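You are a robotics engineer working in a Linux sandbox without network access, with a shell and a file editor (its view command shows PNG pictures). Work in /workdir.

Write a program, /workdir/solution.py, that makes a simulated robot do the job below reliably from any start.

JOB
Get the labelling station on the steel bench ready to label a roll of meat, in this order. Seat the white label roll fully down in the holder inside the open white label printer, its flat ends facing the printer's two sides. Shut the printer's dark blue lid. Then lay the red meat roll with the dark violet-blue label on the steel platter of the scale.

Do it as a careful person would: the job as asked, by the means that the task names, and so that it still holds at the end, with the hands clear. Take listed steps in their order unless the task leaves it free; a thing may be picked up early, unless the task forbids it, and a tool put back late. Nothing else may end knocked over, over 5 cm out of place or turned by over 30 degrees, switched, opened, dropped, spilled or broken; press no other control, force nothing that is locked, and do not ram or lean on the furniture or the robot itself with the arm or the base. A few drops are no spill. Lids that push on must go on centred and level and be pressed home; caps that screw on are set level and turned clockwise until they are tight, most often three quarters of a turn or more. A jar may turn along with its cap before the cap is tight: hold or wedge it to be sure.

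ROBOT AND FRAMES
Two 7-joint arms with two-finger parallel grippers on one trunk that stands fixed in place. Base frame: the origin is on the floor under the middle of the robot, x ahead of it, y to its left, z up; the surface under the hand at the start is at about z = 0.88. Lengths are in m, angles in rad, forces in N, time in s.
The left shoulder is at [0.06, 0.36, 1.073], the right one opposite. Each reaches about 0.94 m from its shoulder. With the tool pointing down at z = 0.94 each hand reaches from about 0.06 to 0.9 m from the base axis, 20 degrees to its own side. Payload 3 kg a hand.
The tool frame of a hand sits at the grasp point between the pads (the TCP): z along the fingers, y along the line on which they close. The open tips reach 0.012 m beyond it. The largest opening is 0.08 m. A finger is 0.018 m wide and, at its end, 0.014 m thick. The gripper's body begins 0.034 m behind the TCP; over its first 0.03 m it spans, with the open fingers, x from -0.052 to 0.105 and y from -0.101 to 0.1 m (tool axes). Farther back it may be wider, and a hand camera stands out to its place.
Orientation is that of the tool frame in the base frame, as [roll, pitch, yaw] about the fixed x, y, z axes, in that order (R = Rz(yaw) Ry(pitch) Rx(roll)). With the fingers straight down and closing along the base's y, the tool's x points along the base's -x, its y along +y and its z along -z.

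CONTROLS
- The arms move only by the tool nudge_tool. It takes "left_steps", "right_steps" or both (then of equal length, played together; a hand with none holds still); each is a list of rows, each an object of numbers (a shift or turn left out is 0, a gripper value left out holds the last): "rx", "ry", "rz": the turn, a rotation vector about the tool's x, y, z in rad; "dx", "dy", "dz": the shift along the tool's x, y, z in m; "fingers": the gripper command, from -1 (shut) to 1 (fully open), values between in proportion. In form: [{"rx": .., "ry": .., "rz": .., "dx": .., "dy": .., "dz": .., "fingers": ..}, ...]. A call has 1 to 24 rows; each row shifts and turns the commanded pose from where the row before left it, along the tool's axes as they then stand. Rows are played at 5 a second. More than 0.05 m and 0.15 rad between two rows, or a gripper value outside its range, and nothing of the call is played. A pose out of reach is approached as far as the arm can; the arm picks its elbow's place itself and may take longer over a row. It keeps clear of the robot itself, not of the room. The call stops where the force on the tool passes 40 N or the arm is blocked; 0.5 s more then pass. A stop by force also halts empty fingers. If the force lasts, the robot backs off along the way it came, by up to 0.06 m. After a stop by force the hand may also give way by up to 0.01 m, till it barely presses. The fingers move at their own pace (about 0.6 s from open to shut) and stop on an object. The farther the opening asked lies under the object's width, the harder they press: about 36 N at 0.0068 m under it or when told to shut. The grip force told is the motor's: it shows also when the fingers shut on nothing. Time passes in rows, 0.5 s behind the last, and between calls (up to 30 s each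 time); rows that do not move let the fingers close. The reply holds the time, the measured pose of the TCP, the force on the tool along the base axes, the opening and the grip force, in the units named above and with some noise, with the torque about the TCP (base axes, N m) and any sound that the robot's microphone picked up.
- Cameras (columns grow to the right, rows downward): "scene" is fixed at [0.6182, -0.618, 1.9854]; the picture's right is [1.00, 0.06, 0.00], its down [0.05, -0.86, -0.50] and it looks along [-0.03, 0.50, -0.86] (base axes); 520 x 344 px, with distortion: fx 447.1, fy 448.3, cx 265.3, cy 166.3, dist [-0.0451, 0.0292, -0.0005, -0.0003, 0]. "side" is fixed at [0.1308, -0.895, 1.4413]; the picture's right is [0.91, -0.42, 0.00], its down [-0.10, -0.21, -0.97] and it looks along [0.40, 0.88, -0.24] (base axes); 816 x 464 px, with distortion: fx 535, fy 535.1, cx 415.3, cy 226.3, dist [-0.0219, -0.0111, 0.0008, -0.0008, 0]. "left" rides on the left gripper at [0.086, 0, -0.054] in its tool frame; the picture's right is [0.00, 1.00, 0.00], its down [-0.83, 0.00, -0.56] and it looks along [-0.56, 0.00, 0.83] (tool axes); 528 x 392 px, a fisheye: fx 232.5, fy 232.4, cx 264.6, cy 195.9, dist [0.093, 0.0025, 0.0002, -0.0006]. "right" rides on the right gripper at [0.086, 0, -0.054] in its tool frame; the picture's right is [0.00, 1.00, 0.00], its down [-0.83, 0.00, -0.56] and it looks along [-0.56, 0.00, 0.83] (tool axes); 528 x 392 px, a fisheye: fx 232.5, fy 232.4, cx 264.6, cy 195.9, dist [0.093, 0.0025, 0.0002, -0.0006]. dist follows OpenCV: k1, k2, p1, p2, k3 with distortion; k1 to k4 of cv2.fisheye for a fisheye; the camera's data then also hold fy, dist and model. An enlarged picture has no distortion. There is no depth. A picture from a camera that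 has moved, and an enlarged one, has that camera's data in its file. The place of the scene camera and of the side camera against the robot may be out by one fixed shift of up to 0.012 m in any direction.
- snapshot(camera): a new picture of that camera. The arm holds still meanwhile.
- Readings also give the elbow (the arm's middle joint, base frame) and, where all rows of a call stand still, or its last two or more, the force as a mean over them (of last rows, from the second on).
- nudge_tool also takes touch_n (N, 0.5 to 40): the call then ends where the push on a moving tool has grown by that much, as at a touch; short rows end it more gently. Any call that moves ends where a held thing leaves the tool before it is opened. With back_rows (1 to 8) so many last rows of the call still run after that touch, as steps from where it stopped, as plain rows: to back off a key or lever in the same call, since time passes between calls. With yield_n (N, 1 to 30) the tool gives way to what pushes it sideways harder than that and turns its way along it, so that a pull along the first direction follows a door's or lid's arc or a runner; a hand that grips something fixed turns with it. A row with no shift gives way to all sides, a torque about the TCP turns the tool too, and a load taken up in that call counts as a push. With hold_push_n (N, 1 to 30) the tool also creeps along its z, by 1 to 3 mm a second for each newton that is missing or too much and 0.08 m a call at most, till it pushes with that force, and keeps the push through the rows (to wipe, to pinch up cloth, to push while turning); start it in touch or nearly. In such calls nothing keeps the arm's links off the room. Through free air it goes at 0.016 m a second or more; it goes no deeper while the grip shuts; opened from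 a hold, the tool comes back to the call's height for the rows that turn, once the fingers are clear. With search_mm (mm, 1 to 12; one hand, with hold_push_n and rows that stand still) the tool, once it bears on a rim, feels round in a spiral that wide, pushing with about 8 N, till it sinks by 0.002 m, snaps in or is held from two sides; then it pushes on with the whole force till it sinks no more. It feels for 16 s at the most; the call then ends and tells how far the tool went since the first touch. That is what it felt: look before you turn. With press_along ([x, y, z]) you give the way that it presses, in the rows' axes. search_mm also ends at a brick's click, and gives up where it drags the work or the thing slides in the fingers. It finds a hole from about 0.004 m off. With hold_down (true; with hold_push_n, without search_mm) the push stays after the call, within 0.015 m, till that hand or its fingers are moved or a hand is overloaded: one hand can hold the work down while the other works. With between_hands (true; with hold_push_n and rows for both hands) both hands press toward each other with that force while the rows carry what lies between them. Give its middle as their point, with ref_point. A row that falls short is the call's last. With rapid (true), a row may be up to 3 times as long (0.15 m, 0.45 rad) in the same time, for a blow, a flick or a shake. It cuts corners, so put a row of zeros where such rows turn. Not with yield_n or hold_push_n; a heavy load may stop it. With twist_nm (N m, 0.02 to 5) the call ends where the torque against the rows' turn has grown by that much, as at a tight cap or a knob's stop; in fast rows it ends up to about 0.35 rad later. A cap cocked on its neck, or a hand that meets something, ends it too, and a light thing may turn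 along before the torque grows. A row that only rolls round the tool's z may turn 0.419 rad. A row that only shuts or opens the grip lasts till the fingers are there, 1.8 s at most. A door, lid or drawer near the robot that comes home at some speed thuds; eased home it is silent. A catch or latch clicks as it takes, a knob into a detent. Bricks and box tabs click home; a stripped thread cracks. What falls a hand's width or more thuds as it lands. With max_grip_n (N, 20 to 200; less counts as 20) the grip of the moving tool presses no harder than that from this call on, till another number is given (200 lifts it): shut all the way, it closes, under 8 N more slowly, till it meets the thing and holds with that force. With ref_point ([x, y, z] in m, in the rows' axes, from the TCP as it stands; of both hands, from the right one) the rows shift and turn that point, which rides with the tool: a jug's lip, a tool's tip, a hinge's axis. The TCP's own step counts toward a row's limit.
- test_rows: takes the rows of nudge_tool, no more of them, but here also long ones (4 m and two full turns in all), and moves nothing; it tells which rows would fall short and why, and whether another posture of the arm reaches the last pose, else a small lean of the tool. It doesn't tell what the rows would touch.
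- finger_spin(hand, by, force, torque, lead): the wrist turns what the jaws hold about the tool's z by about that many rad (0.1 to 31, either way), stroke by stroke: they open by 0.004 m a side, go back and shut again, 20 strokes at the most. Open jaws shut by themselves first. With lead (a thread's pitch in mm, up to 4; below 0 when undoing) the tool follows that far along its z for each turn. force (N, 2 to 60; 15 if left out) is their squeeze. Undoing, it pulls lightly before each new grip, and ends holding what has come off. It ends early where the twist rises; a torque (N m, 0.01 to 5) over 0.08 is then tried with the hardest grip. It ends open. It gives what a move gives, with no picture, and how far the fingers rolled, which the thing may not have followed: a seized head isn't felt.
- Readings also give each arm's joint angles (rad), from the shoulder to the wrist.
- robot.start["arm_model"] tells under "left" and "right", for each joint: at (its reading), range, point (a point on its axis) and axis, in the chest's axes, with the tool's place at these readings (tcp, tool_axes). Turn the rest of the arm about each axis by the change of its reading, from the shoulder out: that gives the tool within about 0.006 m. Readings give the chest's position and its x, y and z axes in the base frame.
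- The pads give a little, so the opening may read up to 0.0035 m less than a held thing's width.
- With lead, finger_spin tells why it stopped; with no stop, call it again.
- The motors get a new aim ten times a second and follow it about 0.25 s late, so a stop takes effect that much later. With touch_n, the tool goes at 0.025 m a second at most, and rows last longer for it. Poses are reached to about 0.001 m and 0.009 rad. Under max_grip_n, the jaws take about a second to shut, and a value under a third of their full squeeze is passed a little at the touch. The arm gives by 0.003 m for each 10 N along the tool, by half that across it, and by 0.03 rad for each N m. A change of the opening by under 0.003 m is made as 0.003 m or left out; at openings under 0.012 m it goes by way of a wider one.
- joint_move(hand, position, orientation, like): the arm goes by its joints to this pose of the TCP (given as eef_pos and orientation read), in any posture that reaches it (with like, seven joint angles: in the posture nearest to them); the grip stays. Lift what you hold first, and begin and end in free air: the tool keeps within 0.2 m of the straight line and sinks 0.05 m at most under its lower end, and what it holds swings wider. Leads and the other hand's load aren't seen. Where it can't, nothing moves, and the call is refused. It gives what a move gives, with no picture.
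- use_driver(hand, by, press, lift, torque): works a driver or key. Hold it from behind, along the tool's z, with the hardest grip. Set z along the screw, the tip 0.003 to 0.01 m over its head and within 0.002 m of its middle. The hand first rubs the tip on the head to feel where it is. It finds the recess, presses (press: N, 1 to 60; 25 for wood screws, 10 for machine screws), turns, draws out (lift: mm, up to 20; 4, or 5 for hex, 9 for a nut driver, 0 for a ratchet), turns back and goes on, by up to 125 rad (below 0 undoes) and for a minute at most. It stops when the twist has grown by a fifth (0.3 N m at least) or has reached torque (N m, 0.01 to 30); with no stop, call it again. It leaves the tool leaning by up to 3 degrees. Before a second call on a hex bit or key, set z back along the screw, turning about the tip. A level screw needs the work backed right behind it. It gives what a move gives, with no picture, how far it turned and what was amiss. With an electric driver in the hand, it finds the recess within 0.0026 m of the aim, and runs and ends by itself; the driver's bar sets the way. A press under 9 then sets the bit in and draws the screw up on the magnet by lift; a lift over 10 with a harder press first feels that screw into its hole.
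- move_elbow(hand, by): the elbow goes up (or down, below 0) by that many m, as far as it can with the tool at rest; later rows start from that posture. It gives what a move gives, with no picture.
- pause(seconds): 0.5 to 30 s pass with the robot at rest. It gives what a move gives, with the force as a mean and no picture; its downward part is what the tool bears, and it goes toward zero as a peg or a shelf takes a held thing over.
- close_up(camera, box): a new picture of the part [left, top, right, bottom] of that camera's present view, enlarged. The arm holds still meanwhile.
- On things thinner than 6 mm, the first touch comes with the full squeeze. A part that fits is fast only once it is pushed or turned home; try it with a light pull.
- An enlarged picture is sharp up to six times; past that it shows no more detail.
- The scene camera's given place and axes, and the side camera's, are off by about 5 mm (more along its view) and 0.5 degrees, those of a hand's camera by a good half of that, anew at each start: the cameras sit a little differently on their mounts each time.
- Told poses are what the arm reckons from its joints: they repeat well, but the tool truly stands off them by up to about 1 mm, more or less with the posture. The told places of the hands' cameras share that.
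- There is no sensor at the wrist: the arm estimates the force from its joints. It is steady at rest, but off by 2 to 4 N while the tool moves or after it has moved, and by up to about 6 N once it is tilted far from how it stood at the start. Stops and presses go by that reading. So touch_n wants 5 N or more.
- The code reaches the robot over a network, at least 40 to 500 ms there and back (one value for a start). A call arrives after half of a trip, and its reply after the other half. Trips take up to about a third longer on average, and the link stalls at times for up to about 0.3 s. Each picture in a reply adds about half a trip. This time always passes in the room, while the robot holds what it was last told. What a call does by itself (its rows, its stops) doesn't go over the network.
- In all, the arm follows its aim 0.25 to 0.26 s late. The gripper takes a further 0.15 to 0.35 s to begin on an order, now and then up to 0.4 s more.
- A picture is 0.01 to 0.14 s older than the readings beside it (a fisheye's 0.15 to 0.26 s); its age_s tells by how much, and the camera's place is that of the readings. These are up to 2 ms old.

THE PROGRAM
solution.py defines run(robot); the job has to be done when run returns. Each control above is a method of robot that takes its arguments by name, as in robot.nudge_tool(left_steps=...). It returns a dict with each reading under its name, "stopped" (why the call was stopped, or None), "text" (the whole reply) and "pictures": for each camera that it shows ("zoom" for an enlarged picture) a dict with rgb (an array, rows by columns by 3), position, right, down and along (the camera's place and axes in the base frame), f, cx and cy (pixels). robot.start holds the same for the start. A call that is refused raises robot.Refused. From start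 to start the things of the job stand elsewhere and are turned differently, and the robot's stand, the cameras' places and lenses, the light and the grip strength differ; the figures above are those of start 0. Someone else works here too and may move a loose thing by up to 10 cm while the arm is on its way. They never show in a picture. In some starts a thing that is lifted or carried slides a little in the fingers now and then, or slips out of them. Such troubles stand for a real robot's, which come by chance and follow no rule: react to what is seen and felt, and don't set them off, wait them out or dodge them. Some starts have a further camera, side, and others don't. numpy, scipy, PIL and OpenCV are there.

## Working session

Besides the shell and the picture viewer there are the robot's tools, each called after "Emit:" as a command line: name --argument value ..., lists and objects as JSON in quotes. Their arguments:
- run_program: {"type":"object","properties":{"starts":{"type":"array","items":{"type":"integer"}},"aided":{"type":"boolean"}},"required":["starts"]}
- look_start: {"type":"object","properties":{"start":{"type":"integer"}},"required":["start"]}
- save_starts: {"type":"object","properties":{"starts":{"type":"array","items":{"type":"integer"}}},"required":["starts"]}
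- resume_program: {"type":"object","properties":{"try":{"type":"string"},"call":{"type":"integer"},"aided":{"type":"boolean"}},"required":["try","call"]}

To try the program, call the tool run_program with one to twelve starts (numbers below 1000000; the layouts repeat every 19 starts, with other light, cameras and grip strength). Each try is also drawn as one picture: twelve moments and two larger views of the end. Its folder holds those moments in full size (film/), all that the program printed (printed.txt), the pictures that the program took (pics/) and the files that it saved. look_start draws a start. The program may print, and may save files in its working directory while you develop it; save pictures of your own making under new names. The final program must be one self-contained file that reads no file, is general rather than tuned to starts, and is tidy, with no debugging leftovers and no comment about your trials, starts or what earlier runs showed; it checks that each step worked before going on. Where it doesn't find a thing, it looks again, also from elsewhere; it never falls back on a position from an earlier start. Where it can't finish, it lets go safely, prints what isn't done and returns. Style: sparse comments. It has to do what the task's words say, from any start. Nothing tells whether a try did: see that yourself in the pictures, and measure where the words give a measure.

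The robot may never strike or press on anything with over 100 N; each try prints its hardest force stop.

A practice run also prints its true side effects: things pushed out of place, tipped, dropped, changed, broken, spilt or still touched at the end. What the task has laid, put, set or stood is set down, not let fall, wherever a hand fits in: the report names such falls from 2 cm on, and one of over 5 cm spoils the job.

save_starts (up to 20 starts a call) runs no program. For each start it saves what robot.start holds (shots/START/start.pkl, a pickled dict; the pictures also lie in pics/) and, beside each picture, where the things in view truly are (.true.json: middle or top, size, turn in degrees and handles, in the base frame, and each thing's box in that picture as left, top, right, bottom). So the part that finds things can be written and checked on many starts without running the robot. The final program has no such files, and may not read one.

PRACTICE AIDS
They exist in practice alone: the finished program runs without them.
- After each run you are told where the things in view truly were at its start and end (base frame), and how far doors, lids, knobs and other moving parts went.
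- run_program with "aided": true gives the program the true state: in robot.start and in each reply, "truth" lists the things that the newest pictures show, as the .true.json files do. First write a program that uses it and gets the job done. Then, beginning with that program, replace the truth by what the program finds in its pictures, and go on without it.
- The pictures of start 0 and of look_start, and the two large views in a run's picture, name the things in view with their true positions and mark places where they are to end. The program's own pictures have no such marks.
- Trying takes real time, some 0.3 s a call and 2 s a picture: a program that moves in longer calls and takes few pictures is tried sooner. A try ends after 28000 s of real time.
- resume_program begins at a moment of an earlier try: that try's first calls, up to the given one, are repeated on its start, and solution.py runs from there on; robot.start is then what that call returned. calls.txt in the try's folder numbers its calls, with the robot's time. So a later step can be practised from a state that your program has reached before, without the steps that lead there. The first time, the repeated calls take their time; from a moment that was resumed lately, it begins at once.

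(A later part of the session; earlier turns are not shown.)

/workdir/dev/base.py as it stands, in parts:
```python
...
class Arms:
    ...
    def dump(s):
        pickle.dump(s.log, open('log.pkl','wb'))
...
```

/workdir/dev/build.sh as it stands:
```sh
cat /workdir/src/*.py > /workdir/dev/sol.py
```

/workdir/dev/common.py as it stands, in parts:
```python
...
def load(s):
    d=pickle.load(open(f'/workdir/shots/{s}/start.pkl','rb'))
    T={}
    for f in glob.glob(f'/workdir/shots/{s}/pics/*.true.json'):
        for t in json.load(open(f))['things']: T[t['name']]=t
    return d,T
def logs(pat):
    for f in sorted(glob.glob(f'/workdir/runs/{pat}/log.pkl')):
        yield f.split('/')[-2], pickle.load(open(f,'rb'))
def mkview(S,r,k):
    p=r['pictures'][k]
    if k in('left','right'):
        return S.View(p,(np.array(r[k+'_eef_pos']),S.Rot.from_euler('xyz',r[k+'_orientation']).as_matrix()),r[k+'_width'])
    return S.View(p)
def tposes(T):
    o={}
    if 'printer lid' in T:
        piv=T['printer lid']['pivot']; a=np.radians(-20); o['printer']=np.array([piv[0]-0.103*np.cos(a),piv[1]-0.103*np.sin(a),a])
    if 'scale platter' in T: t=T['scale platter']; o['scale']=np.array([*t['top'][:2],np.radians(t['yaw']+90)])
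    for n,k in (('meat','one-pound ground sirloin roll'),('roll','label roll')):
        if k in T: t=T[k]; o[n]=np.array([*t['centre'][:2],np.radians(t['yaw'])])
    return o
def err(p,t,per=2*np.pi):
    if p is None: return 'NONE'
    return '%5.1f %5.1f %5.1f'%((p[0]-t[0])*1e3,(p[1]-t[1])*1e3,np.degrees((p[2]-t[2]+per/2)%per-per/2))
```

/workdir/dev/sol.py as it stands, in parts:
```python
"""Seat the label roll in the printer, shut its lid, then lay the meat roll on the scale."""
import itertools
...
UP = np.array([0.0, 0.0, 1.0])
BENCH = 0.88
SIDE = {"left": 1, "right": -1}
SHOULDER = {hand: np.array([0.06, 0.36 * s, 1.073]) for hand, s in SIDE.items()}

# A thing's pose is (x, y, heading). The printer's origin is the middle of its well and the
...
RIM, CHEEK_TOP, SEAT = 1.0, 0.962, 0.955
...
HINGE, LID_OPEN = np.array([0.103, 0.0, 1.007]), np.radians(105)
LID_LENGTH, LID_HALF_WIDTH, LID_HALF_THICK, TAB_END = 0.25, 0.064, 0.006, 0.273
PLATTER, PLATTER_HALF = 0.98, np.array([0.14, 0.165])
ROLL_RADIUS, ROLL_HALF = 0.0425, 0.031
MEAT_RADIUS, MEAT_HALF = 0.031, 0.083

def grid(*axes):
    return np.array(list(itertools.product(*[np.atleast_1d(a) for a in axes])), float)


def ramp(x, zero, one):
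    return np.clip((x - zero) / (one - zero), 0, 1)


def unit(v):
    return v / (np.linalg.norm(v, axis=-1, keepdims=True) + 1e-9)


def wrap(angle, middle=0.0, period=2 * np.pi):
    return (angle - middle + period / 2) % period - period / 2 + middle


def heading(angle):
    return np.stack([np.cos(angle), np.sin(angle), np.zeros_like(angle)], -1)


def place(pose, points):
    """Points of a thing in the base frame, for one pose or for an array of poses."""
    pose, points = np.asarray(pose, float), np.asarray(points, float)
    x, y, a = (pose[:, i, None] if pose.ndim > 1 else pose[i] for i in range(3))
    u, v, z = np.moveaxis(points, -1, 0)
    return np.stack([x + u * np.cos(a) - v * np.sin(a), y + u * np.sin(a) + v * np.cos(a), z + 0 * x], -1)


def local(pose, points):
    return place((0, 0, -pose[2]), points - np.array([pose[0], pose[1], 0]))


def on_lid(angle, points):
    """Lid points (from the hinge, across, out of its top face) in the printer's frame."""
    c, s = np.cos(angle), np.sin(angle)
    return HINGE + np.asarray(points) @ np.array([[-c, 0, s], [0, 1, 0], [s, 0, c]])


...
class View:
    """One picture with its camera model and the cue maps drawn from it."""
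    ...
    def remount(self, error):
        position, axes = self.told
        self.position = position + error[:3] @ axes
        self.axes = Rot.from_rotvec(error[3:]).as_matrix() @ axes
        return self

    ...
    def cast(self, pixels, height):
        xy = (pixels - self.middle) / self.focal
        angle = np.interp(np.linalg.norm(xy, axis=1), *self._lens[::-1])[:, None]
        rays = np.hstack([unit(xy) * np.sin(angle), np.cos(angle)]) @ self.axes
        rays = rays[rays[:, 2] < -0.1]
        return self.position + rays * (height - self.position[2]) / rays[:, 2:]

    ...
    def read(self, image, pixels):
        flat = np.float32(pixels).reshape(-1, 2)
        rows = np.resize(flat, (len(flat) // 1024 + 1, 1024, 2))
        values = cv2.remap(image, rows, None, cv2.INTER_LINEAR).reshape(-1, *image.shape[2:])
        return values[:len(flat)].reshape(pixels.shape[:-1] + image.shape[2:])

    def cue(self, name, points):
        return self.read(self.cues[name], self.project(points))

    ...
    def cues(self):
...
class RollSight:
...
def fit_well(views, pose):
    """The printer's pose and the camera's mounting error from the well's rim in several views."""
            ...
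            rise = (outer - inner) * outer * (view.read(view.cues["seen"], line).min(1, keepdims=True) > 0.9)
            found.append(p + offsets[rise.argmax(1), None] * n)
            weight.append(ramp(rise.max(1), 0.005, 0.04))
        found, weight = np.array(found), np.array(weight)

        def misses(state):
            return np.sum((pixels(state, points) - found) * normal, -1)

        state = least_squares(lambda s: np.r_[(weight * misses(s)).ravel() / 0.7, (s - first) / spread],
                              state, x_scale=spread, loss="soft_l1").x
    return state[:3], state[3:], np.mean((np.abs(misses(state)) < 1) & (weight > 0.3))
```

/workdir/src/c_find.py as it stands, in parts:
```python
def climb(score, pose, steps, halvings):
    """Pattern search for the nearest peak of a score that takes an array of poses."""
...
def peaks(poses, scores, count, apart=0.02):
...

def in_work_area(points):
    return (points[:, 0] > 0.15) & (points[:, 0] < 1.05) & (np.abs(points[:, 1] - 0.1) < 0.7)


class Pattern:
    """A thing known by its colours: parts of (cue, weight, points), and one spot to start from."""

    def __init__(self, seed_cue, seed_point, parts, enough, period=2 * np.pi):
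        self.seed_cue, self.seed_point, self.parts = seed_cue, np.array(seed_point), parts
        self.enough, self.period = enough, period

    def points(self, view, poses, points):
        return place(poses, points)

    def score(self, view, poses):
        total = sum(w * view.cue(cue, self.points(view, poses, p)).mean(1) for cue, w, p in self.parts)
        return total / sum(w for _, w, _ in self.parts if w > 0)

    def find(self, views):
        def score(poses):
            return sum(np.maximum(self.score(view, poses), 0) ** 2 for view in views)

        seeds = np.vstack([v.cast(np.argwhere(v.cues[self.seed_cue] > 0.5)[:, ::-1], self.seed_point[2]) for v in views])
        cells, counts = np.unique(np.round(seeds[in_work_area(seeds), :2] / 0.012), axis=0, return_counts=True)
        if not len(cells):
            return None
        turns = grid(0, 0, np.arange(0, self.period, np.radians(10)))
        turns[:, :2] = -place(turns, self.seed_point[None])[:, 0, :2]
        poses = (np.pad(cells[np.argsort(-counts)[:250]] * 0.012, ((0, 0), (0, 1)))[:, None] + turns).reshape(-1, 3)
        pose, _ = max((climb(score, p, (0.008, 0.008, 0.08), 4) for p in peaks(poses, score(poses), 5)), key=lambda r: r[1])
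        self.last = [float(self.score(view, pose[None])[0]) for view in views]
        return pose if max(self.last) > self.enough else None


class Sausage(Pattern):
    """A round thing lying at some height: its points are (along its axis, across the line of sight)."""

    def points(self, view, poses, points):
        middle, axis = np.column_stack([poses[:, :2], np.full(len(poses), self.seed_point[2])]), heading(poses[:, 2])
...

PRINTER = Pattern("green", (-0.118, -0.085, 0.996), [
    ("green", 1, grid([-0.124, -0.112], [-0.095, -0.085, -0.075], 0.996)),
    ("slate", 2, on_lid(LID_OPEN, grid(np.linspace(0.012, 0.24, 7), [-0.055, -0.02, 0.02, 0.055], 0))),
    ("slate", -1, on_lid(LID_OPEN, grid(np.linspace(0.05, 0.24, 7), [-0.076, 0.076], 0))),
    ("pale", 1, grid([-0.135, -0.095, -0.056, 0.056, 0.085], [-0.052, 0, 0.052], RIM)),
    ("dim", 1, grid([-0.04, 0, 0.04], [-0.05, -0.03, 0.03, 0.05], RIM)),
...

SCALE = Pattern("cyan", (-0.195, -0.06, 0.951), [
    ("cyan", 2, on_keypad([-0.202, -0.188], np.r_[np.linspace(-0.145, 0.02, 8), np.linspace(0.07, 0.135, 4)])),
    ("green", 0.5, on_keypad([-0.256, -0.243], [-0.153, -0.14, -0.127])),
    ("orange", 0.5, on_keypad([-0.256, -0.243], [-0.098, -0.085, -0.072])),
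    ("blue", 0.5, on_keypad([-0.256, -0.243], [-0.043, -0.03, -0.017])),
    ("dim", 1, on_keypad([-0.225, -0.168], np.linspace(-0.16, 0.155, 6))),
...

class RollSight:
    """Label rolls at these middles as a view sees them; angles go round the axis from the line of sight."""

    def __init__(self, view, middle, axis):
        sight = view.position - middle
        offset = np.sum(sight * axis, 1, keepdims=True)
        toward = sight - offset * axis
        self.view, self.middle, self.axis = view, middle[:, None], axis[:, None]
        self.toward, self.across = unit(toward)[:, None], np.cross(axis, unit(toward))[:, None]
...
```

```bash
cd /workdir && python3 - <<'EOF'
s=open('src/a_geometry.py').read()
s=s.replace('''SHOULDER = {hand: np.array([0.06, 0.36 * s, 1.073]) for hand, s in SIDE.items()}
''','''CRUISE = 1.095
TRIES = 8
''').replace('SIDE = {"left": 1, "right": -1}\n','')
s=s.replace('''def on_lid(''','''def within(points, us, vs, margin=0.0):
    low, high = np.array([us, vs]).T
    return np.all((points[..., :2] > low - margin) & (points[..., :2] < high + margin), -1)


def at_height(position, z):
    return np.array([position[0], position[1], z])


def down(yaw, pitch=0.0):
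    """Tool axes with the fingers down, closing across this heading, and the camera behind."""
    return Rot.from_euler("ZY", [yaw, np.pi + pitch]).as_matrix()


def on_lid(''')
s=s.replace('''def grid(''','''class Failure(Exception):
    pass


def grid(''',1)
s=s.replace('PLATTER, PLATTER_HALF = 0.98, np.array([0.14, 0.165])\n','PLATTER, PLATTER_HALF = 0.98, np.array([0.14, 0.165])\n')
open('src/a_geometry.py','w').write(s)

s=open('src/b_view.py').read()
s=s.replace('''            "warm":''','''            "bare": ramp(light, 0.2, 0.35) * ramp(np.hypot(rg, gb), 0.12, 0.07),
            "warm":''')
open('src/b_view.py','w').write(s)

s=open('src/c_find.py').read()
a=s.index('def in_work_area'); b=s.index('PRINTER = Pattern'); c=s.index('class RollSight')
printer=s[b:c].replace('Pattern("green", (-0.118, -0.085, 0.996), [','Pattern("green", (-0.118, -0.085), [0.996], [').replace('Pattern("cyan", (-0.195, -0.06, 0.951), [','Pattern("cyan", (-0.195, -0.06), [0.951], [')
s=s[:a]+'''class Pattern:
    """A thing known by its colours: parts of (cue, weight, points), and one coloured spot to start from."""

    def __init__(self, seed_cue, seed_spot, seed_heights, parts, enough):
        self.seed_cue, self.seed_spot, self.seed_heights = seed_cue, seed_spot, seed_heights
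        self.parts, self.enough = parts, enough

    def points(self, view, poses, points):
        return place(poses, points)

    def score(self, view, poses):
        total = sum(w * view.cue(cue, self.points(view, poses, p)).mean(1) for cue, w, p in self.parts)
        return total / sum(w for _, w, _ in self.parts if w > 0)

    def find(self, views):
        def score(poses):
            return sum(np.maximum(self.score(view, poses), 0) ** 2 for view in views)

        seeds = np.vstack([view.cast(np.argwhere(view.cues[self.seed_cue] > 0.5)[:, ::-1], z)
                           for view in views for z in self.seed_heights])
        seeds = seeds[within(seeds, (0.15, 1.05), (-0.6, 0.8))]
        if not len(seeds):
            return None
        cells, counts = np.unique(np.round(seeds * (1, 1, 0) / 0.012), axis=0, return_counts=True)
        cells = cells[np.argsort(-counts)[:250 * len(self.seed_heights)]] * 0.012
        turns = grid(0, 0, np.radians(np.arange(0, 360, 10)))
        turns -= place(turns, [(*self.seed_spot, 0)])[:, 0]
        poses = (cells[:, None] + turns).reshape(-1, 3)
        found = [climb(score, pose, (0.008, 0.008, 0.08), 4) for pose in peaks(poses, score(poses), 5)]
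        pose = max(found, key=lambda peak: peak[1])[0]
        return pose if max(self.score(view, pose[None])[0] for view in views) > self.enough else None


'''+printer+s[c:]
open('src/c_find.py','w').write(s)

s=open('src/d_fit.py').read()
s=s.replace('(weight * misses(s)).ravel() / 0.7','(weight * misses(s)).ravel() / 1.5')
s+='''

def clearest_roll(view, middles, axis):
    contrast = RollSight(view, middles, axis[None]).contrast()
    return middles[np.argmax(contrast)] if contrast.max() > 0.3 else None


def lid_angle(view, printer):
    def darkness(angle, across):
        points = on_lid(angle, grid(np.linspace(0.03, 0.24, 12), across, LID_HALF_THICK))
        return view.cue("slate", place(printer, points)).mean()

    return max(np.radians(np.arange(0, 106, 3)), key=lambda a: darkness(a, [-0.055, 0, 0.055]) - darkness(a, [-0.071, 0.071]))
'''
open('src/d_fit.py','w').write(s)
EOF
cat > src/e_things.py <<'EOF'


class Station:
    """The bench with the printer and the scale on it."""

    def __init__(self, printer, scale):
        self.printer, self.scale = printer, scale

    def support(self, points, margin=0.0):
        """Height of what a thing would lie on at these places."""
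        printer, scale = local(self.printer, points), local(self.scale, points)
        keypad = np.minimum(0.922 + 0.364 * (scale[..., 0] + 0.276), PLATTER)
        return np.select([within(printer, (-0.04, 0.04), (-0.02, 0.02), -margin),
                          within(printer, (-0.146, 0.17), (-0.065, 0.065), margin),
                          within(scale, (-0.15, 0.145), (-0.17, 0.17), margin),
                          within(scale, (-0.276, 0), (-0.17, 0.17), margin)], [CHEEK_TOP, RIM, PLATTER, keypad], BENCH)

    def clearance(self, points):
        printer = local(self.printer, points)
        release, lid = within(printer, (-0.135, -0.1), (-0.1, -0.065), 0.005), within(printer, (0.09, 0.19), (-0.07, 0.07))
        return np.min(points[:, 2] - np.select([lid, release], [1.28, 1.02], self.support(points, 0.005)))


class Thing:
    """Something round that lies on its side. A style of grip is (half turn, tilt about its axis, pitch)."""

    def middles(self, poses):
        return np.concatenate([poses[..., :2], self.station.support(poses)[..., None] + self.radius], -1)

    def grip(self, pose, style):
        flip, tilt, pitch = style
        axes = Rot.from_rotvec(tilt * heading(pose[2])).as_matrix() @ down(pose[2] + self.turn + flip, pitch)
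        return self.middles(pose) - (self.depth + 0.02 * pitch) * axes[:, 2], axes

    def clutter(self, views, pose, margin):
        """The share of the ground at and round this pose that isn't bare."""
        points = place(pose, grid(np.linspace(-1, 1, 30) * (self.half + margin), np.linspace(-1, 1, 30) * (self.radius + margin), 0))
        points[:, 2] = self.station.support(pose)
        return 1 - np.max([view.cue("bare", points) for view in views], 0).mean()


class LabelRoll(Thing):
    name, radius, half = "label roll", ROLL_RADIUS, ROLL_HALF
    turn, depth, squeeze = np.pi / 2, 0.028, 200
    styles = grid([0, np.pi], [0, -0.25, 0.25, -0.5, 0.5], 0)

    def __init__(self, station):
        self.station = station

    def scores(self, views, poses, tolerance):
        middles = self.middles(poses)
        likeness = [RollSight(view, middles, heading(poses[:, 2])).likeness(tolerance) for view in views]
        return np.mean(np.maximum(likeness, 0) ** 0.75, 0) ** (4 / 3) * np.where(middles[:, 2] > BENCH + 0.05, 0.8, 1)

    def locate(self, views, expected=None):
        poses = grid(np.arange(0.18, 0.9, 0.012), np.arange(-0.55, 0.6, 0.012), np.arange(0, np.pi, np.pi / 12))
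        if expected is not None:
            poses = poses[np.hypot(*(poses - expected)[:, :2].T) < 0.13]
        rough = np.concatenate([self.scores(views, part, 0.004) for part in np.array_split(poses, len(poses) // 8000 + 1)])
        found = []
        for pose in peaks(poses, rough, 10) + ([] if expected is None else [expected]):
            pose, _ = climb(lambda p: self.scores(views, p, 0.003), pose, (0.004, 0.004, 0.1), 2)
            pose, score = climb(lambda p: self.scores(views, p, 0.0015), pose, (0.002, 0.002, 0.04), 3)
            found.append((score * (1.3 if expected is not None and alike(pose, expected) else 1), pose))
        score, pose = max(found, key=lambda peak: peak[0])
        return pose if score > (0.3 if expected is None else 0.4) else None


class MeatRoll(Thing, Pattern):
    name, radius, half = "meat roll", MEAT_RADIUS, MEAT_HALF
    turn, depth, squeeze = 0.0, 0.003, 30
    styles = grid([0, np.pi], [0, -0.15, 0.15, -0.3, 0.3], [0, 0.12])

    def __init__(self, station):
        self.station = station
        beside = grid(np.linspace(-0.055, 0.055, 9), [-0.038, -0.034, 0.034, 0.038], 0)
        beyond = grid([-0.095, 0.095], [-0.012, 0, 0.012], 0)
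        Pattern.__init__(self, "violet", (0, 0), [BENCH + MEAT_RADIUS, PLATTER + MEAT_RADIUS], [
            ("violet", 1, grid(np.linspace(-0.028, 0.021, 8), np.linspace(-0.028, 0.028, 9), 1)),
            ("red", 1, grid([-0.058, -0.052, 0.035, 0.042, 0.05, 0.058], np.linspace(-0.026, 0.026, 7), 0.95)),
            ("red", -1, np.vstack([beside, beyond])),
            ("red", -1, grid([-0.045, -0.039, -0.01, 0.021, 0.027], [-0.015, 0, 0.015], 1)),
            ("violet", -1, beside),
        ], enough=0.3)

    def points(self, view, poses, points):
        """Its points are (along the axis, across the line of sight, share of the bulge toward the camera)."""
        middles, axis = self.middles(poses), heading(poses[:, 2])
        across = unit(np.cross(axis, view.position - middles))
        bulge = np.sqrt(np.maximum(MEAT_RADIUS ** 2 - points[:, 1] ** 2, 0)) * points[:, 2]
        return middles[:, None] + np.column_stack([points[:, :2], bulge]) @ np.stack([axis, across, np.cross(across, axis)], 1)

    def locate(self, views, expected=None):
        return self.find(views)


def alike(pose, other):
    return np.hypot(*(pose - other)[:2]) < 0.015 and abs(wrap(pose[2] - other[2], 0, np.pi)) < 0.25
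EOF
cat > src/f_arm.py <<'EOF'


class Arm:
    """One arm and its camera. A pose of the hand is (position, axes)."""

    OUTLINE = np.vstack([grid([-0.035, 0, 0.035], np.linspace(-0.101, 0.101, 9), -0.034),
                         grid([-0.052, 0.06, 0.085, 0.105], [-0.04, 0, 0.04], -0.034),
                         grid([-0.009, 0.009], [-0.054, 0.054], 0.012)])

    def __init__(self, robot, hand, side):
        self.robot, self.hand, self.side, self.reply = robot, hand, side, robot.start
        self.shoulder = np.array([0.06, 0.36 * side, 1.073])
        self.mount_error = np.zeros(6)
        self.stopped, self.clicked = None, False

    @property
    def pose(self):
        return np.array(self.reply[f"{self.hand}_eef_pos"]), Rot.from_euler("xyz", self.reply[f"{self.hand}_orientation"]).as_matrix()

    @property
    def width(self):
        return self.reply[f"{self.hand}_width"]

    def view(self, reply):
        return View(reply["pictures"][self.hand], self.pose, self.width).remount(self.mount_error)

    def settle(self, seconds=0.5):
        self.reply = self.robot.pause(seconds=seconds)

    def look(self):
        self.settle()
        return self.view(self.robot.snapshot(camera=self.hand))

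    def easy_yaw(self, position):
        x, y, _ = position - self.shoulder
        return np.arctan2(y, x) - self.side * np.pi / 4

    def yaw_and_lean(self, position, axes):
        """The yaw is taken round the middle of the wrist's range, so that no path turns through its stop."""
        lean = unit(np.cross(-UP, axes[:, 2])) * np.arccos(np.clip(-axes[2, 2], -1, 1))
        x, y, _ = Rot.from_rotvec(-lean).apply(-axes[:, 0])
        return np.r_[wrap(np.arctan2(y, x), self.easy_yaw(position)), lean]

    def strain(self, position, axes):
        """A cost that grows as the elbow gets folded or stretched and the wrist twisted."""
        wrist = position - 0.207 * axes[:, 2] - self.shoulder
        span = np.hypot(wrist @ axes[:, 2], np.linalg.norm(wrist @ axes[:, :2]) - 0.088)
        twist = self.yaw_and_lean(position, axes)[0] - self.easy_yaw(position)
        return 30 * max(0, 0.235 - span, span - 0.675) + 0.1 * twist ** 2

    def rows(self, poses, step, turn):
        rows = []
        position, axes = self.pose
        start = np.r_[position, self.yaw_and_lean(position, axes)]
        for pose in poses:
            goal = np.r_[pose[0], self.yaw_and_lean(*pose)]
            way = goal - start
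            count = int(max(np.linalg.norm(way[:3]) / step, (abs(way[3]) + np.linalg.norm(way[4:])) / turn)) + 1
            for state in np.linspace(start, goal, count + 1)[1:]:
                turned = Rot.from_rotvec(state[4:]).as_matrix() @ down(state[3])
                values = np.r_[(state[:3] - position) @ axes, Rot.from_matrix(axes.T @ turned).as_rotvec()]
                rows.append(dict(zip(("dx", "dy", "dz", "rx", "ry", "rz"), values.tolist())))
                position, axes = state[:3], turned
            start = goal
        return rows

    def play(self, rows, **limits):
        for first in range(0, len(rows), 24):
            self.reply = self.robot.nudge_tool(**{f"{self.hand}_steps": rows[first:first + 24]}, **limits)
            self.stopped = self.reply["stopped"]
            self.clicked |= "click" in str(self.reply.get("heard"))
            if self.stopped:
                break

    def go(self, *poses, step=0.045, **limits):
        """True if the hand got to the last pose."""
        self.play(self.rows(poses, step, 0.14), **limits)
        return not self.stopped and np.linalg.norm(self.pose[0] - poses[-1][0]) < 0.008

    def can(self, *poses):
        return "every row is in reach" in self.robot.test_rows(**{f"{self.hand}_steps": self.rows(poses, 0.4, 1.0)})

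    def rise(self, height=CRUISE):
        position, axes = self.pose
        if position[2] < height - 0.03:
            self.go((at_height(position, height), axes), step=0.03)

    def travel(self, position, axes):
        """Move the empty hand by a way that is above the things on the bench."""
        self.rise()
        arrived = self.go((at_height(position, max(position[2], CRUISE)), axes), (np.array(position), axes))
        if self.stopped:
            raise Failure(f"the {self.hand} arm was stopped: {self.stopped}")
        return arrived

    def park(self):
        spot = np.array([0.36, 0.58 * self.side, 1.3])
        if np.linalg.norm(self.pose[0] - spot) > 0.05:
            self.travel(spot, down(0))

    def open(self, width=0.08):
        if self.width < width - 0.002:
            self.play([{"fingers": width / 0.04 - 1}, {}, {}])

    def close(self, squeeze=200):
        self.play([{"fingers": -1}, {}, {}, {}, {}], max_grip_n=squeeze)

    def holds(self):
        self.settle()
        return 0.045 < self.width < 0.071

    def feel_down(self, position, axes, force):
        """Lower the hand toward a pose until it bears on something; True if it does."""
        for _ in range(4):
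            before = self.pose[0][2]
            self.go((position - 0.012 * UP, axes), step=0.004, touch_n=force)
            after = self.pose[0][2]
            if not self.stopped or after < position[2] + 0.005 or after > before - 0.003:
                break
        return bool(self.stopped)
EOF
cat > src/g_job.py <<'EOF'


class Job:
    LOOKOUTS = {"left": (0.4, 0.22, 0.04), "right": (-0.17, 0.0, 0.17)}

    def __init__(self, robot):
        self.robot = robot
        self.left, self.right = Arm(robot, "left", 1), Arm(robot, "right", -1)
        self.station = None
        self.load = None
        self.bench_views = []

    def other(self, arm):
        return self.left if arm is self.right else self.right

    def use(self, arm):
        self.other(arm).park()
        return arm

    def on_printer(self, u, v, z, turn=0.0):
        return place(self.station.printer, (u, v, z)), down(self.station.printer[2] + turn)

    def find_station(self):
        start = self.robot.start
        views = [arm.view(start) for arm in (self.left, self.right)]
        views += [View(picture) for camera, picture in start["pictures"].items() if camera not in ("left", "right")]
        for x, z in ((0.34, 1.28), (0.45, 1.33), (0.36, 1.15)):
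            for arm, y in ((self.left, 0.28), (self.right, -0.15)):
                arm.travel((x, y, z), down(0))
                views.append(arm.look())
            printer, scale = PRINTER.find(views), SCALE.find(views)
            if printer is not None and scale is not None:
                self.station = Station(printer, scale)
                return
        raise Failure("the printer and the scale were not both found")

    def measure_printer(self):
        arm = self.use(self.right)
        for attempt in range(3):
            views = []
            for u, v, z, turn in ((-0.04, -0.01, 1.13, np.pi / 2), (-0.08, 0.04, 1.15, -0.8), (0, 0, 1.17, 0), (0, 0, 1.08, 0)):
                arm.travel(*self.on_printer(u, v, z + 0.02 * attempt, turn))
                views.append(arm.look())
            pose = PRINTER.find(views)
            if pose is not None:
                self.station.printer, mount_error, agreement = fit_well(views, pose)
                if agreement > 0.7:
                    arm.mount_error = mount_error
                    return
        raise Failure("the printer's well could not be measured")

    def search(self, arm, thing, attempt):
        """Look the bench over from several places, and from others if that doesn't show the thing."""
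        rounds = [(arm, 0.34, 1.22), (arm, 0.42, 1.14), (self.other(arm), 0.34, 1.22), (arm, 0.46, 1.32)]
        for looker, x, z in rounds[attempt % 2:]:
            self.use(looker).open()
            self.bench_views = []
            for y in self.LOOKOUTS[looker.hand]:
                looker.travel((x, y, z), down(0))
                self.bench_views.append(looker.look())
            pose = thing.locate(self.bench_views)
            if pose is not None:
                return pose
        raise Failure(f"the {thing.name} was not found")

    def choose_grip(self, wanted, thing, pose):
        """The arm and the style for taking the thing; the other arm only where the wanted one can't."""
        options = []
        for arm, style in itertools.product((wanted, self.other(wanted)), thing.styles):
            position, axes = thing.grip(pose, style)
            crowding = max(0, 0.003 - self.station.clearance(position + Arm.OUTLINE @ axes.T))
            cost = arm.strain(position, axes) + abs(style[1]) + 3 * style[2] + 200 * crowding
            options.append((cost + 1.5 * (arm is not wanted), arm, style))
        for _, arm, style in sorted(options, key=lambda option: option[0])[:16]:
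            position, axes = thing.grip(pose, style)
            if self.use(arm).can((position - 0.14 * axes[:, 2], axes), (position, axes), (at_height(position, CRUISE), axes)):
                return arm, style
        raise Failure(f"the {thing.name} is out of reach")

    def approach(self, wanted, thing, pose):
        """Bring a hand close over the thing, following it if it has been moved. None if it is lost."""
        for _ in range(3):
            arm, style = self.choose_grip(wanted, thing, pose)
            for move, back in ((arm.travel, 0.14), (lambda *goal: arm.go(goal, step=0.03), 0.058)):
                position, axes = thing.grip(pose, style)
                move(position - back * axes[:, 2], axes)
                expected, pose = pose, thing.locate([arm.look()], pose)
                if pose is None:
                    return None
                pose[2] = wrap(pose[2], expected[2], np.pi)
                if not alike(pose, expected):
                    break
            else:
                return arm, style, pose
        return None

    def pick(self, wanted, thing, pose):
        """True once the wanted arm has lifted the thing. The other arm lays it within that one's reach."""
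        plan = self.approach(wanted, thing, pose)
        if plan is None:
            return False
        arm, style, pose = plan
        position, axes = thing.grip(pose, style)
        arm.go((position - 0.058 * axes[:, 2], axes), step=0.02)
        if not arm.go((position, axes), touch_n=10):
            return False
        arm.close(thing.squeeze)
        if not arm.holds():
            arm.open()
            return False
        self.load = arm, thing, style[2], pose
        if not self.carry(at_height(position, max(position[2] + 0.02, RIM + 0.025 + thing.radius + thing.depth)), axes):
            return False
        if arm is wanted:
            return True
        spots = grid(np.arange(0.3, 0.43, 0.03), np.arange(-0.05, 0.25, 0.03), pose[2])
        spots = spots[self.station.support(spots, 0.1) == BENCH]
        self.lay(spots, [10 * thing.clutter(self.bench_views, spot, 0.04) + 2 * np.hypot(*(spot - pose)[:2])
                         + min(wanted.strain(*thing.grip(spot, (flip, 0, 0))) for flip in (0, np.pi)) for spot in spots])
        return False

    def still_held(self):
        arm, thing = self.load[:2]
        if not arm.holds():
            print(f"the {thing.name} slipped out of the fingers")
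            self.load = None
            arm.settle(2)
        return self.load is not None

    def carry(self, position, axes):
        """False if the load slipped out on the way."""
        arm, thing = self.load[:2]
        for _ in range(3):
            arrived = arm.go((position, axes), step=0.025)
            if not self.still_held():
                return False
            if arrived:
                return True
        raise Failure(f"the {thing.name} could not be carried to its place")

    def lay(self, spots, costs):
        """Set the load down on the best spot in reach and let go. False if it slipped out first."""
        arm, thing, pitch, _ = self.load
        grips = [(cost, thing.grip(spot, (flip, 0, pitch))) for spot, cost in zip(spots, costs) for flip in (0, np.pi)]
        for _, (position, axes) in sorted(grips, key=lambda grip: grip[0] + arm.strain(*grip[1]))[:20]:
            over = at_height(position, max(arm.pose[0][2], position[2] + 0.03))
            if arm.can((over, axes), (position - 0.012 * UP, axes)):
                break
        else:
            raise Failure(f"no place for the {thing.name} is in reach")
        if not (self.carry(over, axes) and self.carry(position + 0.03 * UP, axes)):
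            return False
        supported = arm.feel_down(position, axes, 7)
        if not self.still_held():
            return False
        if not supported:
            raise Failure(f"nothing was felt under the {thing.name}")
        arm.open()
        self.load = None
        arm.go((position + 0.06 * UP, axes), step=0.015)
        return True

    def roll_is_seated(self):
        arm = self.use(self.right)
        arm.travel(*self.on_printer(0, 0, CRUISE))
        middles = grid(np.arange(-0.008, 0.009, 0.002), np.arange(-0.004, 0.005, 0.001), np.arange(0.946, 0.99, 0.002))
        middle = clearest_roll(arm.look(), place(self.station.printer, middles), arm.pose[1][:, 1])
        return middle is not None and middle[2] < SEAT + 0.01

    def insert_roll(self):
        """Lower the held roll between the holder's cheeks, shifting it a little where it catches."""
        arm, roll, _, origin = self.load
        for u, v in ((0, 0), (0, 0.003), (0, -0.003), (0.004, 0), (-0.004, 0)):
            if not (self.carry(at_height(arm.pose[0], CRUISE), arm.pose[1]) and self.carry(*self.on_printer(0, 0, CRUISE))):
                return
            view, (position, axes) = arm.look(), arm.pose
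            offsets = grid(np.arange(-0.025, 0.025, 0.001), [-0.001, 0, 0.001], np.arange(0.012, 0.058, 0.001))
            middle = clearest_roll(view, position + offsets @ axes.T, axes[:, 1])
            offset = (0, 0, roll.depth) if middle is None else (middle - position) @ axes * (1, 0, 1)
            seat, axes = self.on_printer(u, v, SEAT)
            seat -= axes @ offset
            for height, limits in ((0.094, {}), (0.058, {"touch_n": 12}), (0.056, {})):
                if not arm.go((seat + height * UP, axes), step=0.01, **limits):
                    break
            else:
                arm.feel_down(seat, axes, 12)
            if not self.still_held():
                return
            if arm.pose[0][2] < seat[2] + 0.008:
                arm.open(0.068)
                self.load = None
                arm.go((at_height(seat, CRUISE), axes), touch_n=15)
                return
        if self.carry(*self.on_printer(0, 0, CRUISE)):
            self.lay([origin], [0])
        self.measure_printer()

    def seat_roll(self):
        self.measure_printer()
        roll = LabelRoll(self.station)
        for attempt in range(TRIES):
            if self.pick(self.right, roll, self.search(self.right, roll, attempt)):
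                self.insert_roll()
                if self.roll_is_seated():
                    return
        raise Failure("the label roll could not be seated")

    def behind_lid(self, degrees, gap=0.0):
        """The hand's pose with its shut fingertips on the lid's top face, leaning where the lid is steep."""
        lean = np.radians(np.interp(degrees, [70, 105], [0, 28]))
        radius = np.interp(degrees, [45, 85, 105], [0.23, 0.242, 0.258])
        angle = np.radians(degrees)
        out = max(LID_HALF_THICK, 0.004 + (TAB_END - radius) * np.tan(max(0, angle + lean - np.pi / 2)))
        axes = down(self.station.printer[2], -lean)
        return place(self.station.printer, on_lid(angle, (radius, 0, out + gap))) - axes @ (0.009, 0, 0.012), axes

    def shut_lid(self):
        arm = self.use(self.right)
        angle = LID_OPEN
        for attempt in range(4):
            arm.close()
            arm.clicked = False
            if angle > np.radians(9):
                first = min(105, np.degrees(angle) + 18)
                position, axes = self.behind_lid(first, 0.014)
                way = [self.on_printer(-0.02, 0, 1.2), (self.on_printer(0.04, 0, 1.305)[0], axes)] if attempt == 0 else []
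                if not arm.go(*way, (at_height(position, 1.305), axes)):
                    raise Failure("the hand could not get over the lid")
                if arm.go((position, axes), touch_n=10):
                    arm.go(*[self.behind_lid(degrees) for degrees in np.arange(first, 6, -6)], self.behind_lid(4), step=0.02)
            else:
                arm.go(self.on_printer(-0.12, 0, 1.06))
            if arm.pose[0][2] < 1.07:
                arm.go(self.on_printer(-0.12, 0, 1.016), step=0.004, touch_n=min(25 + 5 * attempt, 35))
            pressed_home = arm.pose[0][2] < 1.03
            arm.rise(1.3 if not pressed_home else 1.12)
            arm.open()
            arm.travel(*self.on_printer(-0.12, 0, 1.3))
            angle = lid_angle(arm.look(), self.station.printer)
            if pressed_home and angle < np.radians(9) and (arm.clicked or attempt > 1):
                return
        raise Failure("the lid did not latch")

    def look_at_platter(self):
        arm = self.use(self.left)
        x, y, _ = self.station.scale
        arm.open()
        arm.travel((min(x - 0.14, 0.64), y + 0.03, 1.2), down(0))
        return arm.look()

    def meat_is_weighed(self, meat):
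        """True if the meat roll lies wholly on the platter and stays there."""
        first = meat.locate([self.look_at_platter()])
        self.left.settle(2)
        pose = meat.locate([self.left.look()])
        if first is None or pose is None or np.hypot(*(pose - first)[:2]) > 0.005:
            return False
        ends = local(self.station.scale, place(pose, grid([-MEAT_HALF, MEAT_HALF], [-0.02, 0.02], 0)))
        return bool(np.all(np.abs(ends[:, :2]) < PLATTER_HALF))

    def lay_meat(self):
        meat = MeatRoll(self.station)
        view = self.look_at_platter()
        scale = SCALE.find([view])
        if scale is not None:
            self.station.scale = scale
        spots = place(self.station.scale, grid(np.linspace(-0.085, 0.085, 11), np.linspace(-0.04, 0.04, 5), self.station.scale[2] + np.pi / 2))
        costs = [3 * np.hypot(*(spot - self.station.scale)[:2]) + 20 * meat.clutter([view], spot, 0.0) for spot in spots]
        for attempt in range(TRIES):
            if self.pick(self.left, meat, self.search(self.left, meat, attempt)):
                self.lay(spots, costs)
                if self.meat_is_weighed(meat):
                    return
        raise Failure("the meat roll could not be laid on the platter")

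    def withdraw(self):
        """Put back what is held and take the hands away."""
        try:
            if self.load:
                arm, _, _, origin = self.load
                if self.carry(at_height(arm.pose[0], CRUISE), arm.pose[1]):
                    self.lay([origin], [0])
            for arm in (self.left, self.right):
                arm.rise(1.3)
        except (Failure, self.robot.Refused) as error:
            print(f"could not withdraw: {error}")


def run(robot):
    job = Job(robot)
    steps = {"seat the label roll": job.seat_roll, "shut the lid": job.shut_lid, "lay the meat roll on the scale": job.lay_meat}
    left_to_do = list(steps)
    try:
        job.find_station()
        for name, step in steps.items():
            step()
            left_to_do.remove(name)
        print("all done")
    except (Failure, robot.Refused) as error:
        print(f"{error}; not done: {', '.join(left_to_do)}")
        job.withdraw()
EOF
sh dev/build.sh
cat > dev/t10.py <<'EOF'
import sys,time; sys.path.insert(0,'/workdir/dev')
from common import *
from sol import *
import sol as S, aided
print(np.abs(down(0.4,-0.3)-aided.down(0.4,0,-0.3)).max())
for name,log in logs('00[67]*'):
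    if len(log)<5: continue
    tp=tposes({t['name']:t for t in log[0][1]['truth']})
    st=Station(tp['printer'],tp['scale']); roll=LabelRoll(st); meat=MeatRoll(st)
    V=[mkview(S,r,k) for tag,r in log if tag in('survey','start') for k in r['pictures'] if k in('left','right')]
    t=time.time(); p=roll.locate(V); out='%s %s %.2f %.1fs'%(name[4:],err(p,tp['roll'],np.pi),roll.scores(V,tp['roll'][None] if p is None else p[None],.0015)[0],time.time()-t)
    for tag,r in log:
        k=list(r['pictures'])[0]
        T=tposes({t['name']:t for t in r['truth']})
        if tag in('r_high','r_low'):
            v=mkview(S,r,k); p=roll.locate([v],tp['roll']+[0.004,0.004,0.08]); out+=' |%s %.2f'%(err(p,tp['roll'],np.pi),0 if p is None else roll.scores([v],p[None],.0015)[0])
        if tag in('m_low','m_done') and 'meat' in T:
            v=mkview(S,r,k); p=meat.locate([v]); out+=' |%s %s %.2f'%(tag[2],err(p,T['meat'],np.pi),0 if p is None else meat.score(v,p[None])[0])
        if tag=='m_done':
            p=SCALE.find([mkview(S,r,k)]); out+=' |s'+err(p,tp['scale'])
    print(out)
EOF
python3 dev/t10.py
```

```text
1.1102230246251565e-16
start1  -3.5  -2.5  -1.7 0.48 3.1s | -2.0  -6.5  11.5 0.46 |  3.5  -0.5  -3.4 0.54 |l   3.0   0.0   1.4 0.76 |d  16.0  -2.0   0.5 0.60 |s  1.6  -1.1  -1.5
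start2  -1.0  -3.5  -0.8 0.66 3.0s | -3.5  -1.0  -0.6 0.72 | -1.5   0.5   0.6 0.70 |l  -1.0  -2.0   0.3 0.78 |d  18.0  -3.0   1.1 0.60 |s  1.0  -5.0  -1.1
start3  -1.5  -2.5   0.1 0.71 3.0s |  2.0  -3.5   0.7 0.65 |  1.0  -1.0   3.0 0.58 |l   3.0   0.0   0.2 0.83 |d  -1.0   0.0   0.0 0.85 |sNONE
start10  -1.0   0.0  -0.6 0.88 2.9s | -0.5  -1.0  -1.0 0.75 | -1.0  -2.0   0.6 0.59 |l  -1.0   1.0  -0.6 0.72 |d  -2.0  -2.0   1.2 0.87 |s  3.0   1.0  -1.1
start4   1.0  -3.0   0.4 0.87 2.9s |  0.0  -1.0   0.3 0.59 |  0.0   2.0  -0.3 0.76 |l   2.0   3.0   0.0 0.84 |d   0.0   2.0   0.4 0.89 |s -0.4   3.9  -0.9
start5   1.0  -1.5  -0.7 0.83 2.9s |  0.5  -2.0   1.0 0.69 |  0.5  -2.0   0.0 0.87 |l  -1.0   0.0   1.2 0.75 |d NONE 0.00 |s  6.0  -6.0   0.0
start6  -1.5  -1.5  -0.7 0.91 3.0s |  1.0  -2.5  -2.5 0.52 |  1.5  -0.5   0.0 0.51 |l  -1.0  -0.0   1.2 0.78 |d   0.0   1.0   0.4 0.85 |s  1.0   2.0  -0.7
start7  -1.0  -2.5  -0.6 0.91 3.2s |  1.0   0.0   1.1 0.63 |  1.5  -0.5   1.7 0.62 |l   1.0   0.0  -0.5 0.85 |d   4.0  -1.0   0.8 0.85 |s  1.6   0.9  -0.9
start8  -4.5  -3.5  -0.6 0.61 3.2s |  0.5   1.5   0.2 0.59 |  0.0   1.0  -0.9 0.58 |l  -5.0   0.0   2.4 0.80 |d NONE 0.00 |s  1.0   8.0   0.6
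start9  -3.5  -0.5  -0.0 0.56 3.2s | -3.0   0.5   2.6 0.53 | -2.5  -1.0  -0.8 0.77 |l   1.0   4.0   1.6 0.73 |d NONE 0.00 |s  1.6  -0.1  -0.4
```

```bash
cd /workdir && cat > dev/dbg.py <<'EOF'


# ---- development harness ----
import pickle as _pickle
_T = {}
_LOG = []
class _Spy:
    def __init__(s, robot):
        s.r = robot; s.start = robot.start; s.Refused = robot.Refused; s.last = robot.start; s.n = 0; s.note(robot.start); _LOG.append(("start", robot.start))
    def note(s, r):
        for t in r.get("truth") or []: _T[t["name"]] = t
    def __getattr__(s, name):
        def call(**kw):
            r = getattr(s.r, name)(**kw); s.note(r); s.n += 1
            if name == "snapshot": _LOG.append((s.n, {**s.last, **r}))
            elif name == "test_rows":
                if "every row is in reach" not in r: print(s.n, "cannot", r["text"][:150].replace("\n", " "))
            else:
                s.last = r; h = "left" if "left_steps" in kw else "right"
                if r["stopped"]: print(s.n, "stop", "touch" if "changed by as much" in r["stopped"] else r["stopped"][:160], np.round(r[h + "_eef_pos"], 3))
                if r.get("heard"): print(s.n, "heard", r["heard"])
                for k in r:
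                    if "out of reach" in k: print(s.n, k, str(r[k])[:80])
            return r
        return call
def _wrap(cls, key):
    old = cls.locate
    def new(self, views, expected=None):
        p = old(self, views, expected); t = _T.get(key)
        if p is None: print(" ", cls.name[:4], len(views), "NONE", t and (t["centre"], t["yaw"], t["tilt"]))
        else:
            sc = self.scores(views, p[None], .0015)[0] if cls is LabelRoll else max(self.score(v, p[None])[0] for v in views)
            e = np.r_[(p[:2] - t["centre"][:2]) * 1e3, np.degrees(wrap(p[2] - np.radians(t["yaw"]), 0, np.pi))] if t else None
            if e is None or np.abs(e).max() > 5 or sc < 0.5 or (expected is not None and not alike(p, expected)): print(" ", cls.name[:4], len(views), np.round(p, 3), "%.2f" % sc, "" if e is None else np.round(e))
        return p
    cls.locate = new
_wrap(LabelRoll, "label roll"); _wrap(MeatRoll, "one-pound ground sirloin roll")
_fit = fit_well
def fit_well(views, pose):
    p, m, q = _fit(views, pose); t = _T.get("label bay")
    print("well", np.round(local((*t["top"][:2], np.radians(-20)), p * (1, 1, 0))[:2] * 1e3, 1) if t else np.round(p, 4), "%.1f %.2f" % (np.degrees(p[2]) + 20, q))
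    return p, m, q
_cg = Job.choose_grip
def _choose(self, wanted, thing, pose):
    arm, style = _cg(self, wanted, thing, pose)
    if arm is not wanted or style[1] or style[2]: print("grip", arm.hand, np.round(style, 2))
    return arm, style
Job.choose_grip = _choose
_run = run
def run(robot):
    try: _run(_Spy(robot))
    finally: _pickle.dump(_LOG, open("log.pkl", "wb"))
EOF
cat > dev/build.sh <<'EOF'
cat /workdir/src/*.py > /workdir/dev/sol.py
case "$1" in
 dbg) cat /workdir/dev/sol.py /workdir/dev/dbg.py $2 > /workdir/solution.py;;
 final) cp /workdir/dev/sol.py /workdir/solution.py;;
esac
EOF
sh dev/build.sh dbg; python3 -c "import solution"; python3 - <<'EOF'
import sys; sys.path.insert(0,'/workdir/dev')
from common import *
for n,log in logs('006_start[12]'):
    for tag,r in log:
        if tag=='m_done': print([t for t in r['truth'] if 'sirl' in t['name'] or 'platter' in t['name']])
EOF
```

```text
[{'name': 'one-pound ground sirloin roll', 'centre': [0.796, 0.209, 1.011], 'size': [0.166, 0.063, 0.062], 'yaw': 90.0, 'tilt': 0, 'foot_top_z': [0.98, 1.041]}, {'name': 'scale platter', 'top': [0.816, 0.171, 0.98], 'size': [0.33, 0.28], 'yaw': -90.0}]
[{'name': 'one-pound ground sirloin roll', 'centre': [0.796, 0.261, 1.011], 'size': [0.166, 0.063, 0.062], 'yaw': 90.0, 'tilt': 0, 'foot_top_z': [0.98, 1.041]}, {'name': 'scale platter', 'top': [0.816, 0.221, 0.98], 'size': [0.33, 0.28], 'yaw': -90.0}]
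```

Emit:
run_program --starts '[19,20]' --aided true

```text
start 19: the program ran to its end; ended at 139 s after 92 calls; force stops 0; side effects: none; picture: runs/008_start19/film.png
truly, at the start (base frame, m): label roll middle [0.401, -0.099, 0.923], turned 84.0 degrees; label bay top [0.517, -0.328, 0.911], turned -110.0 degrees; printer lid middle [0.645, -0.375, 1.131], turned to 105.0 degrees (shut 0.0, open 105.0); one-pound ground sirloin roll middle [0.265, 0.261, 0.911], turned -73.0 degrees; scale platter top [0.766, 0.021, 0.98], turned -90.0 degrees; lid release middle [0.379, -0.359, 0.997], turned to -0.0 degrees (shut 0.0, open 14.0)
truly, at the end (base frame, m): label roll middle [0.517, -0.327, 0.955], turned 70.0 degrees; printer lid middle [0.494, -0.32, 1.007], turned to 0.1 degrees (shut 0.0, open 105.0); one-pound ground sirloin roll middle [0.265, 0.261, 0.911], turned -73.0 degrees; scale platter top [0.766, 0.021, 0.98], turned -90.0 degrees; lid spring pin middle [0.411, -0.338, 0.994], slid to 0.0003 (shut -0.001, open 0.007); lid release middle [0.379, -0.359, 0.997], turned to -0.0 degrees (shut 0.0, open 14.0); label printer middle [0.513, -0.331, 0.94], turned -110.0 degrees; print key middle [0.517, -0.119, 0.931], slid to -0.0 (shut 0.0, open 0.002); log card middle [0.33, 0.45, 0.88], turned -90.0 degrees; sale key middle [0.517, -0.064, 0.931], slid to -0.0 (shut 0.0, open 0.002)
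truly, parts that move: printer lid turns from 0 (shut) to 105 (open) degrees: 105 at the start, -0 to 105 on the way, 0.1 at the end; lid release turns from 0 (shut) to 14 (open) degrees: -0 at the start, -0 to 5.2 on the way, -0 at the end; beef key slides from 0 (shut) to 2 (open) mm: -0 at the start, -0 to -0 on the way, -0 at the end; scanner key slides from 0 (shut) to 2 (open) mm: -0 at the start, -0 to -0 on the way, -0 at the end; chuck key slides from 0 (shut) to 2 (open) mm: -0 at the start, -0 to -0 on the way, -0 at the end; thermometer key slides from 0 (shut) to 2 (open) mm: -0 at the start, -0 to -0 on the way, -0 at the end; lid spring pin slides from -1 (shut) to 7 (open) mm: 7 at the start, 0 to 7 on the way, 0.3 at the end; print key slides from 0 (shut) to 2 (open) mm: -0 at the start, -0 to -0 on the way, -0 at the end
well [-0.8  0.2] 360.2 1.00
51 stop touch [ 0.52  -0.327  0.982]
63 heard click
the lid did not latch; not done: shut the lid, lay the meat roll on the scale

start 20: the program ran to its end; ended at 168 s after 92 calls; force stops 0; side effects: none; picture: runs/008_start20/film.png
truly, at the start (base frame, m): label roll middle [0.299, -0.142, 0.923], turned 165.0 degrees; label bay top [0.567, -0.178, 0.911], turned -110.0 degrees; printer lid middle [0.695, -0.225, 1.131], turned to 105.0 degrees (shut 0.0, open 105.0); one-pound ground sirloin roll middle [0.389, 0.263, 0.911], turned -176.0 degrees; scale platter top [0.816, 0.171, 0.98], turned -90.0 degrees
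truly, at the end (base frame, m): label roll middle [0.565, -0.179, 0.955], turned 71.0 degrees; printer lid middle [0.544, -0.17, 1.007], turned to 0.1 degrees (shut 0.0, open 105.0); one-pound ground sirloin roll middle [0.389, 0.263, 0.911], turned -176.0 degrees; scale platter top [0.816, 0.171, 0.98], turned -90.0 degrees; lid spring pin middle [0.461, -0.188, 0.994], slid to 0.0003 (shut -0.001, open 0.007); lid release middle [0.429, -0.209, 0.997], turned to -0.0 degrees (shut 0.0, open 14.0); label printer middle [0.563, -0.181, 0.94], turned -110.0 degrees; log card middle [0.38, 0.6, 0.88], turned -90.0 degrees; print key middle [0.567, 0.031, 0.931], slid to -0.0 (shut 0.0, open 0.002); sale key middle [0.567, 0.086, 0.931], slid to -0.0 (shut 0.0, open 0.002)
truly, parts that move: printer lid turns from 0 (shut) to 105 (open) degrees: 105 at the start, -0 to 105 on the way, 0.1 at the end; beef key slides from 0 (shut) to 2 (open) mm: -0 at the start, -0 to -0 on the way, -0 at the end; chuck key slides from 0 (shut) to 2 (open) mm: -0 at the start, -0 to -0 on the way, -0 at the end; steak key slides from 0 (shut) to 2 (open) mm: -0 at the start, -0 to -0 on the way, -0 at the end; tare key slides from 0 (shut) to 2 (open) mm: -0 at the start, -0 to -0 on the way, -0 at the end; lid release turns from 0 (shut) to 14 (open) degrees: -0 at the start, -0 to 5.1 on the way, -0 at the end; lid spring pin slides from -1 (shut) to 7 (open) mm: 7 at the start, 0 to 7 on the way, 0.3 at the end; print key slides from 0 (shut) to 2 (open) mm: -0 at the start, -0 to -0 on the way, -0 at the end
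well [-1.  -1.8] 360.2 0.99
51 stop touch [ 0.565 -0.179  0.983]
63 heard click
the lid did not latch; not done: shut the lid, lay the meat roll on the scale
```

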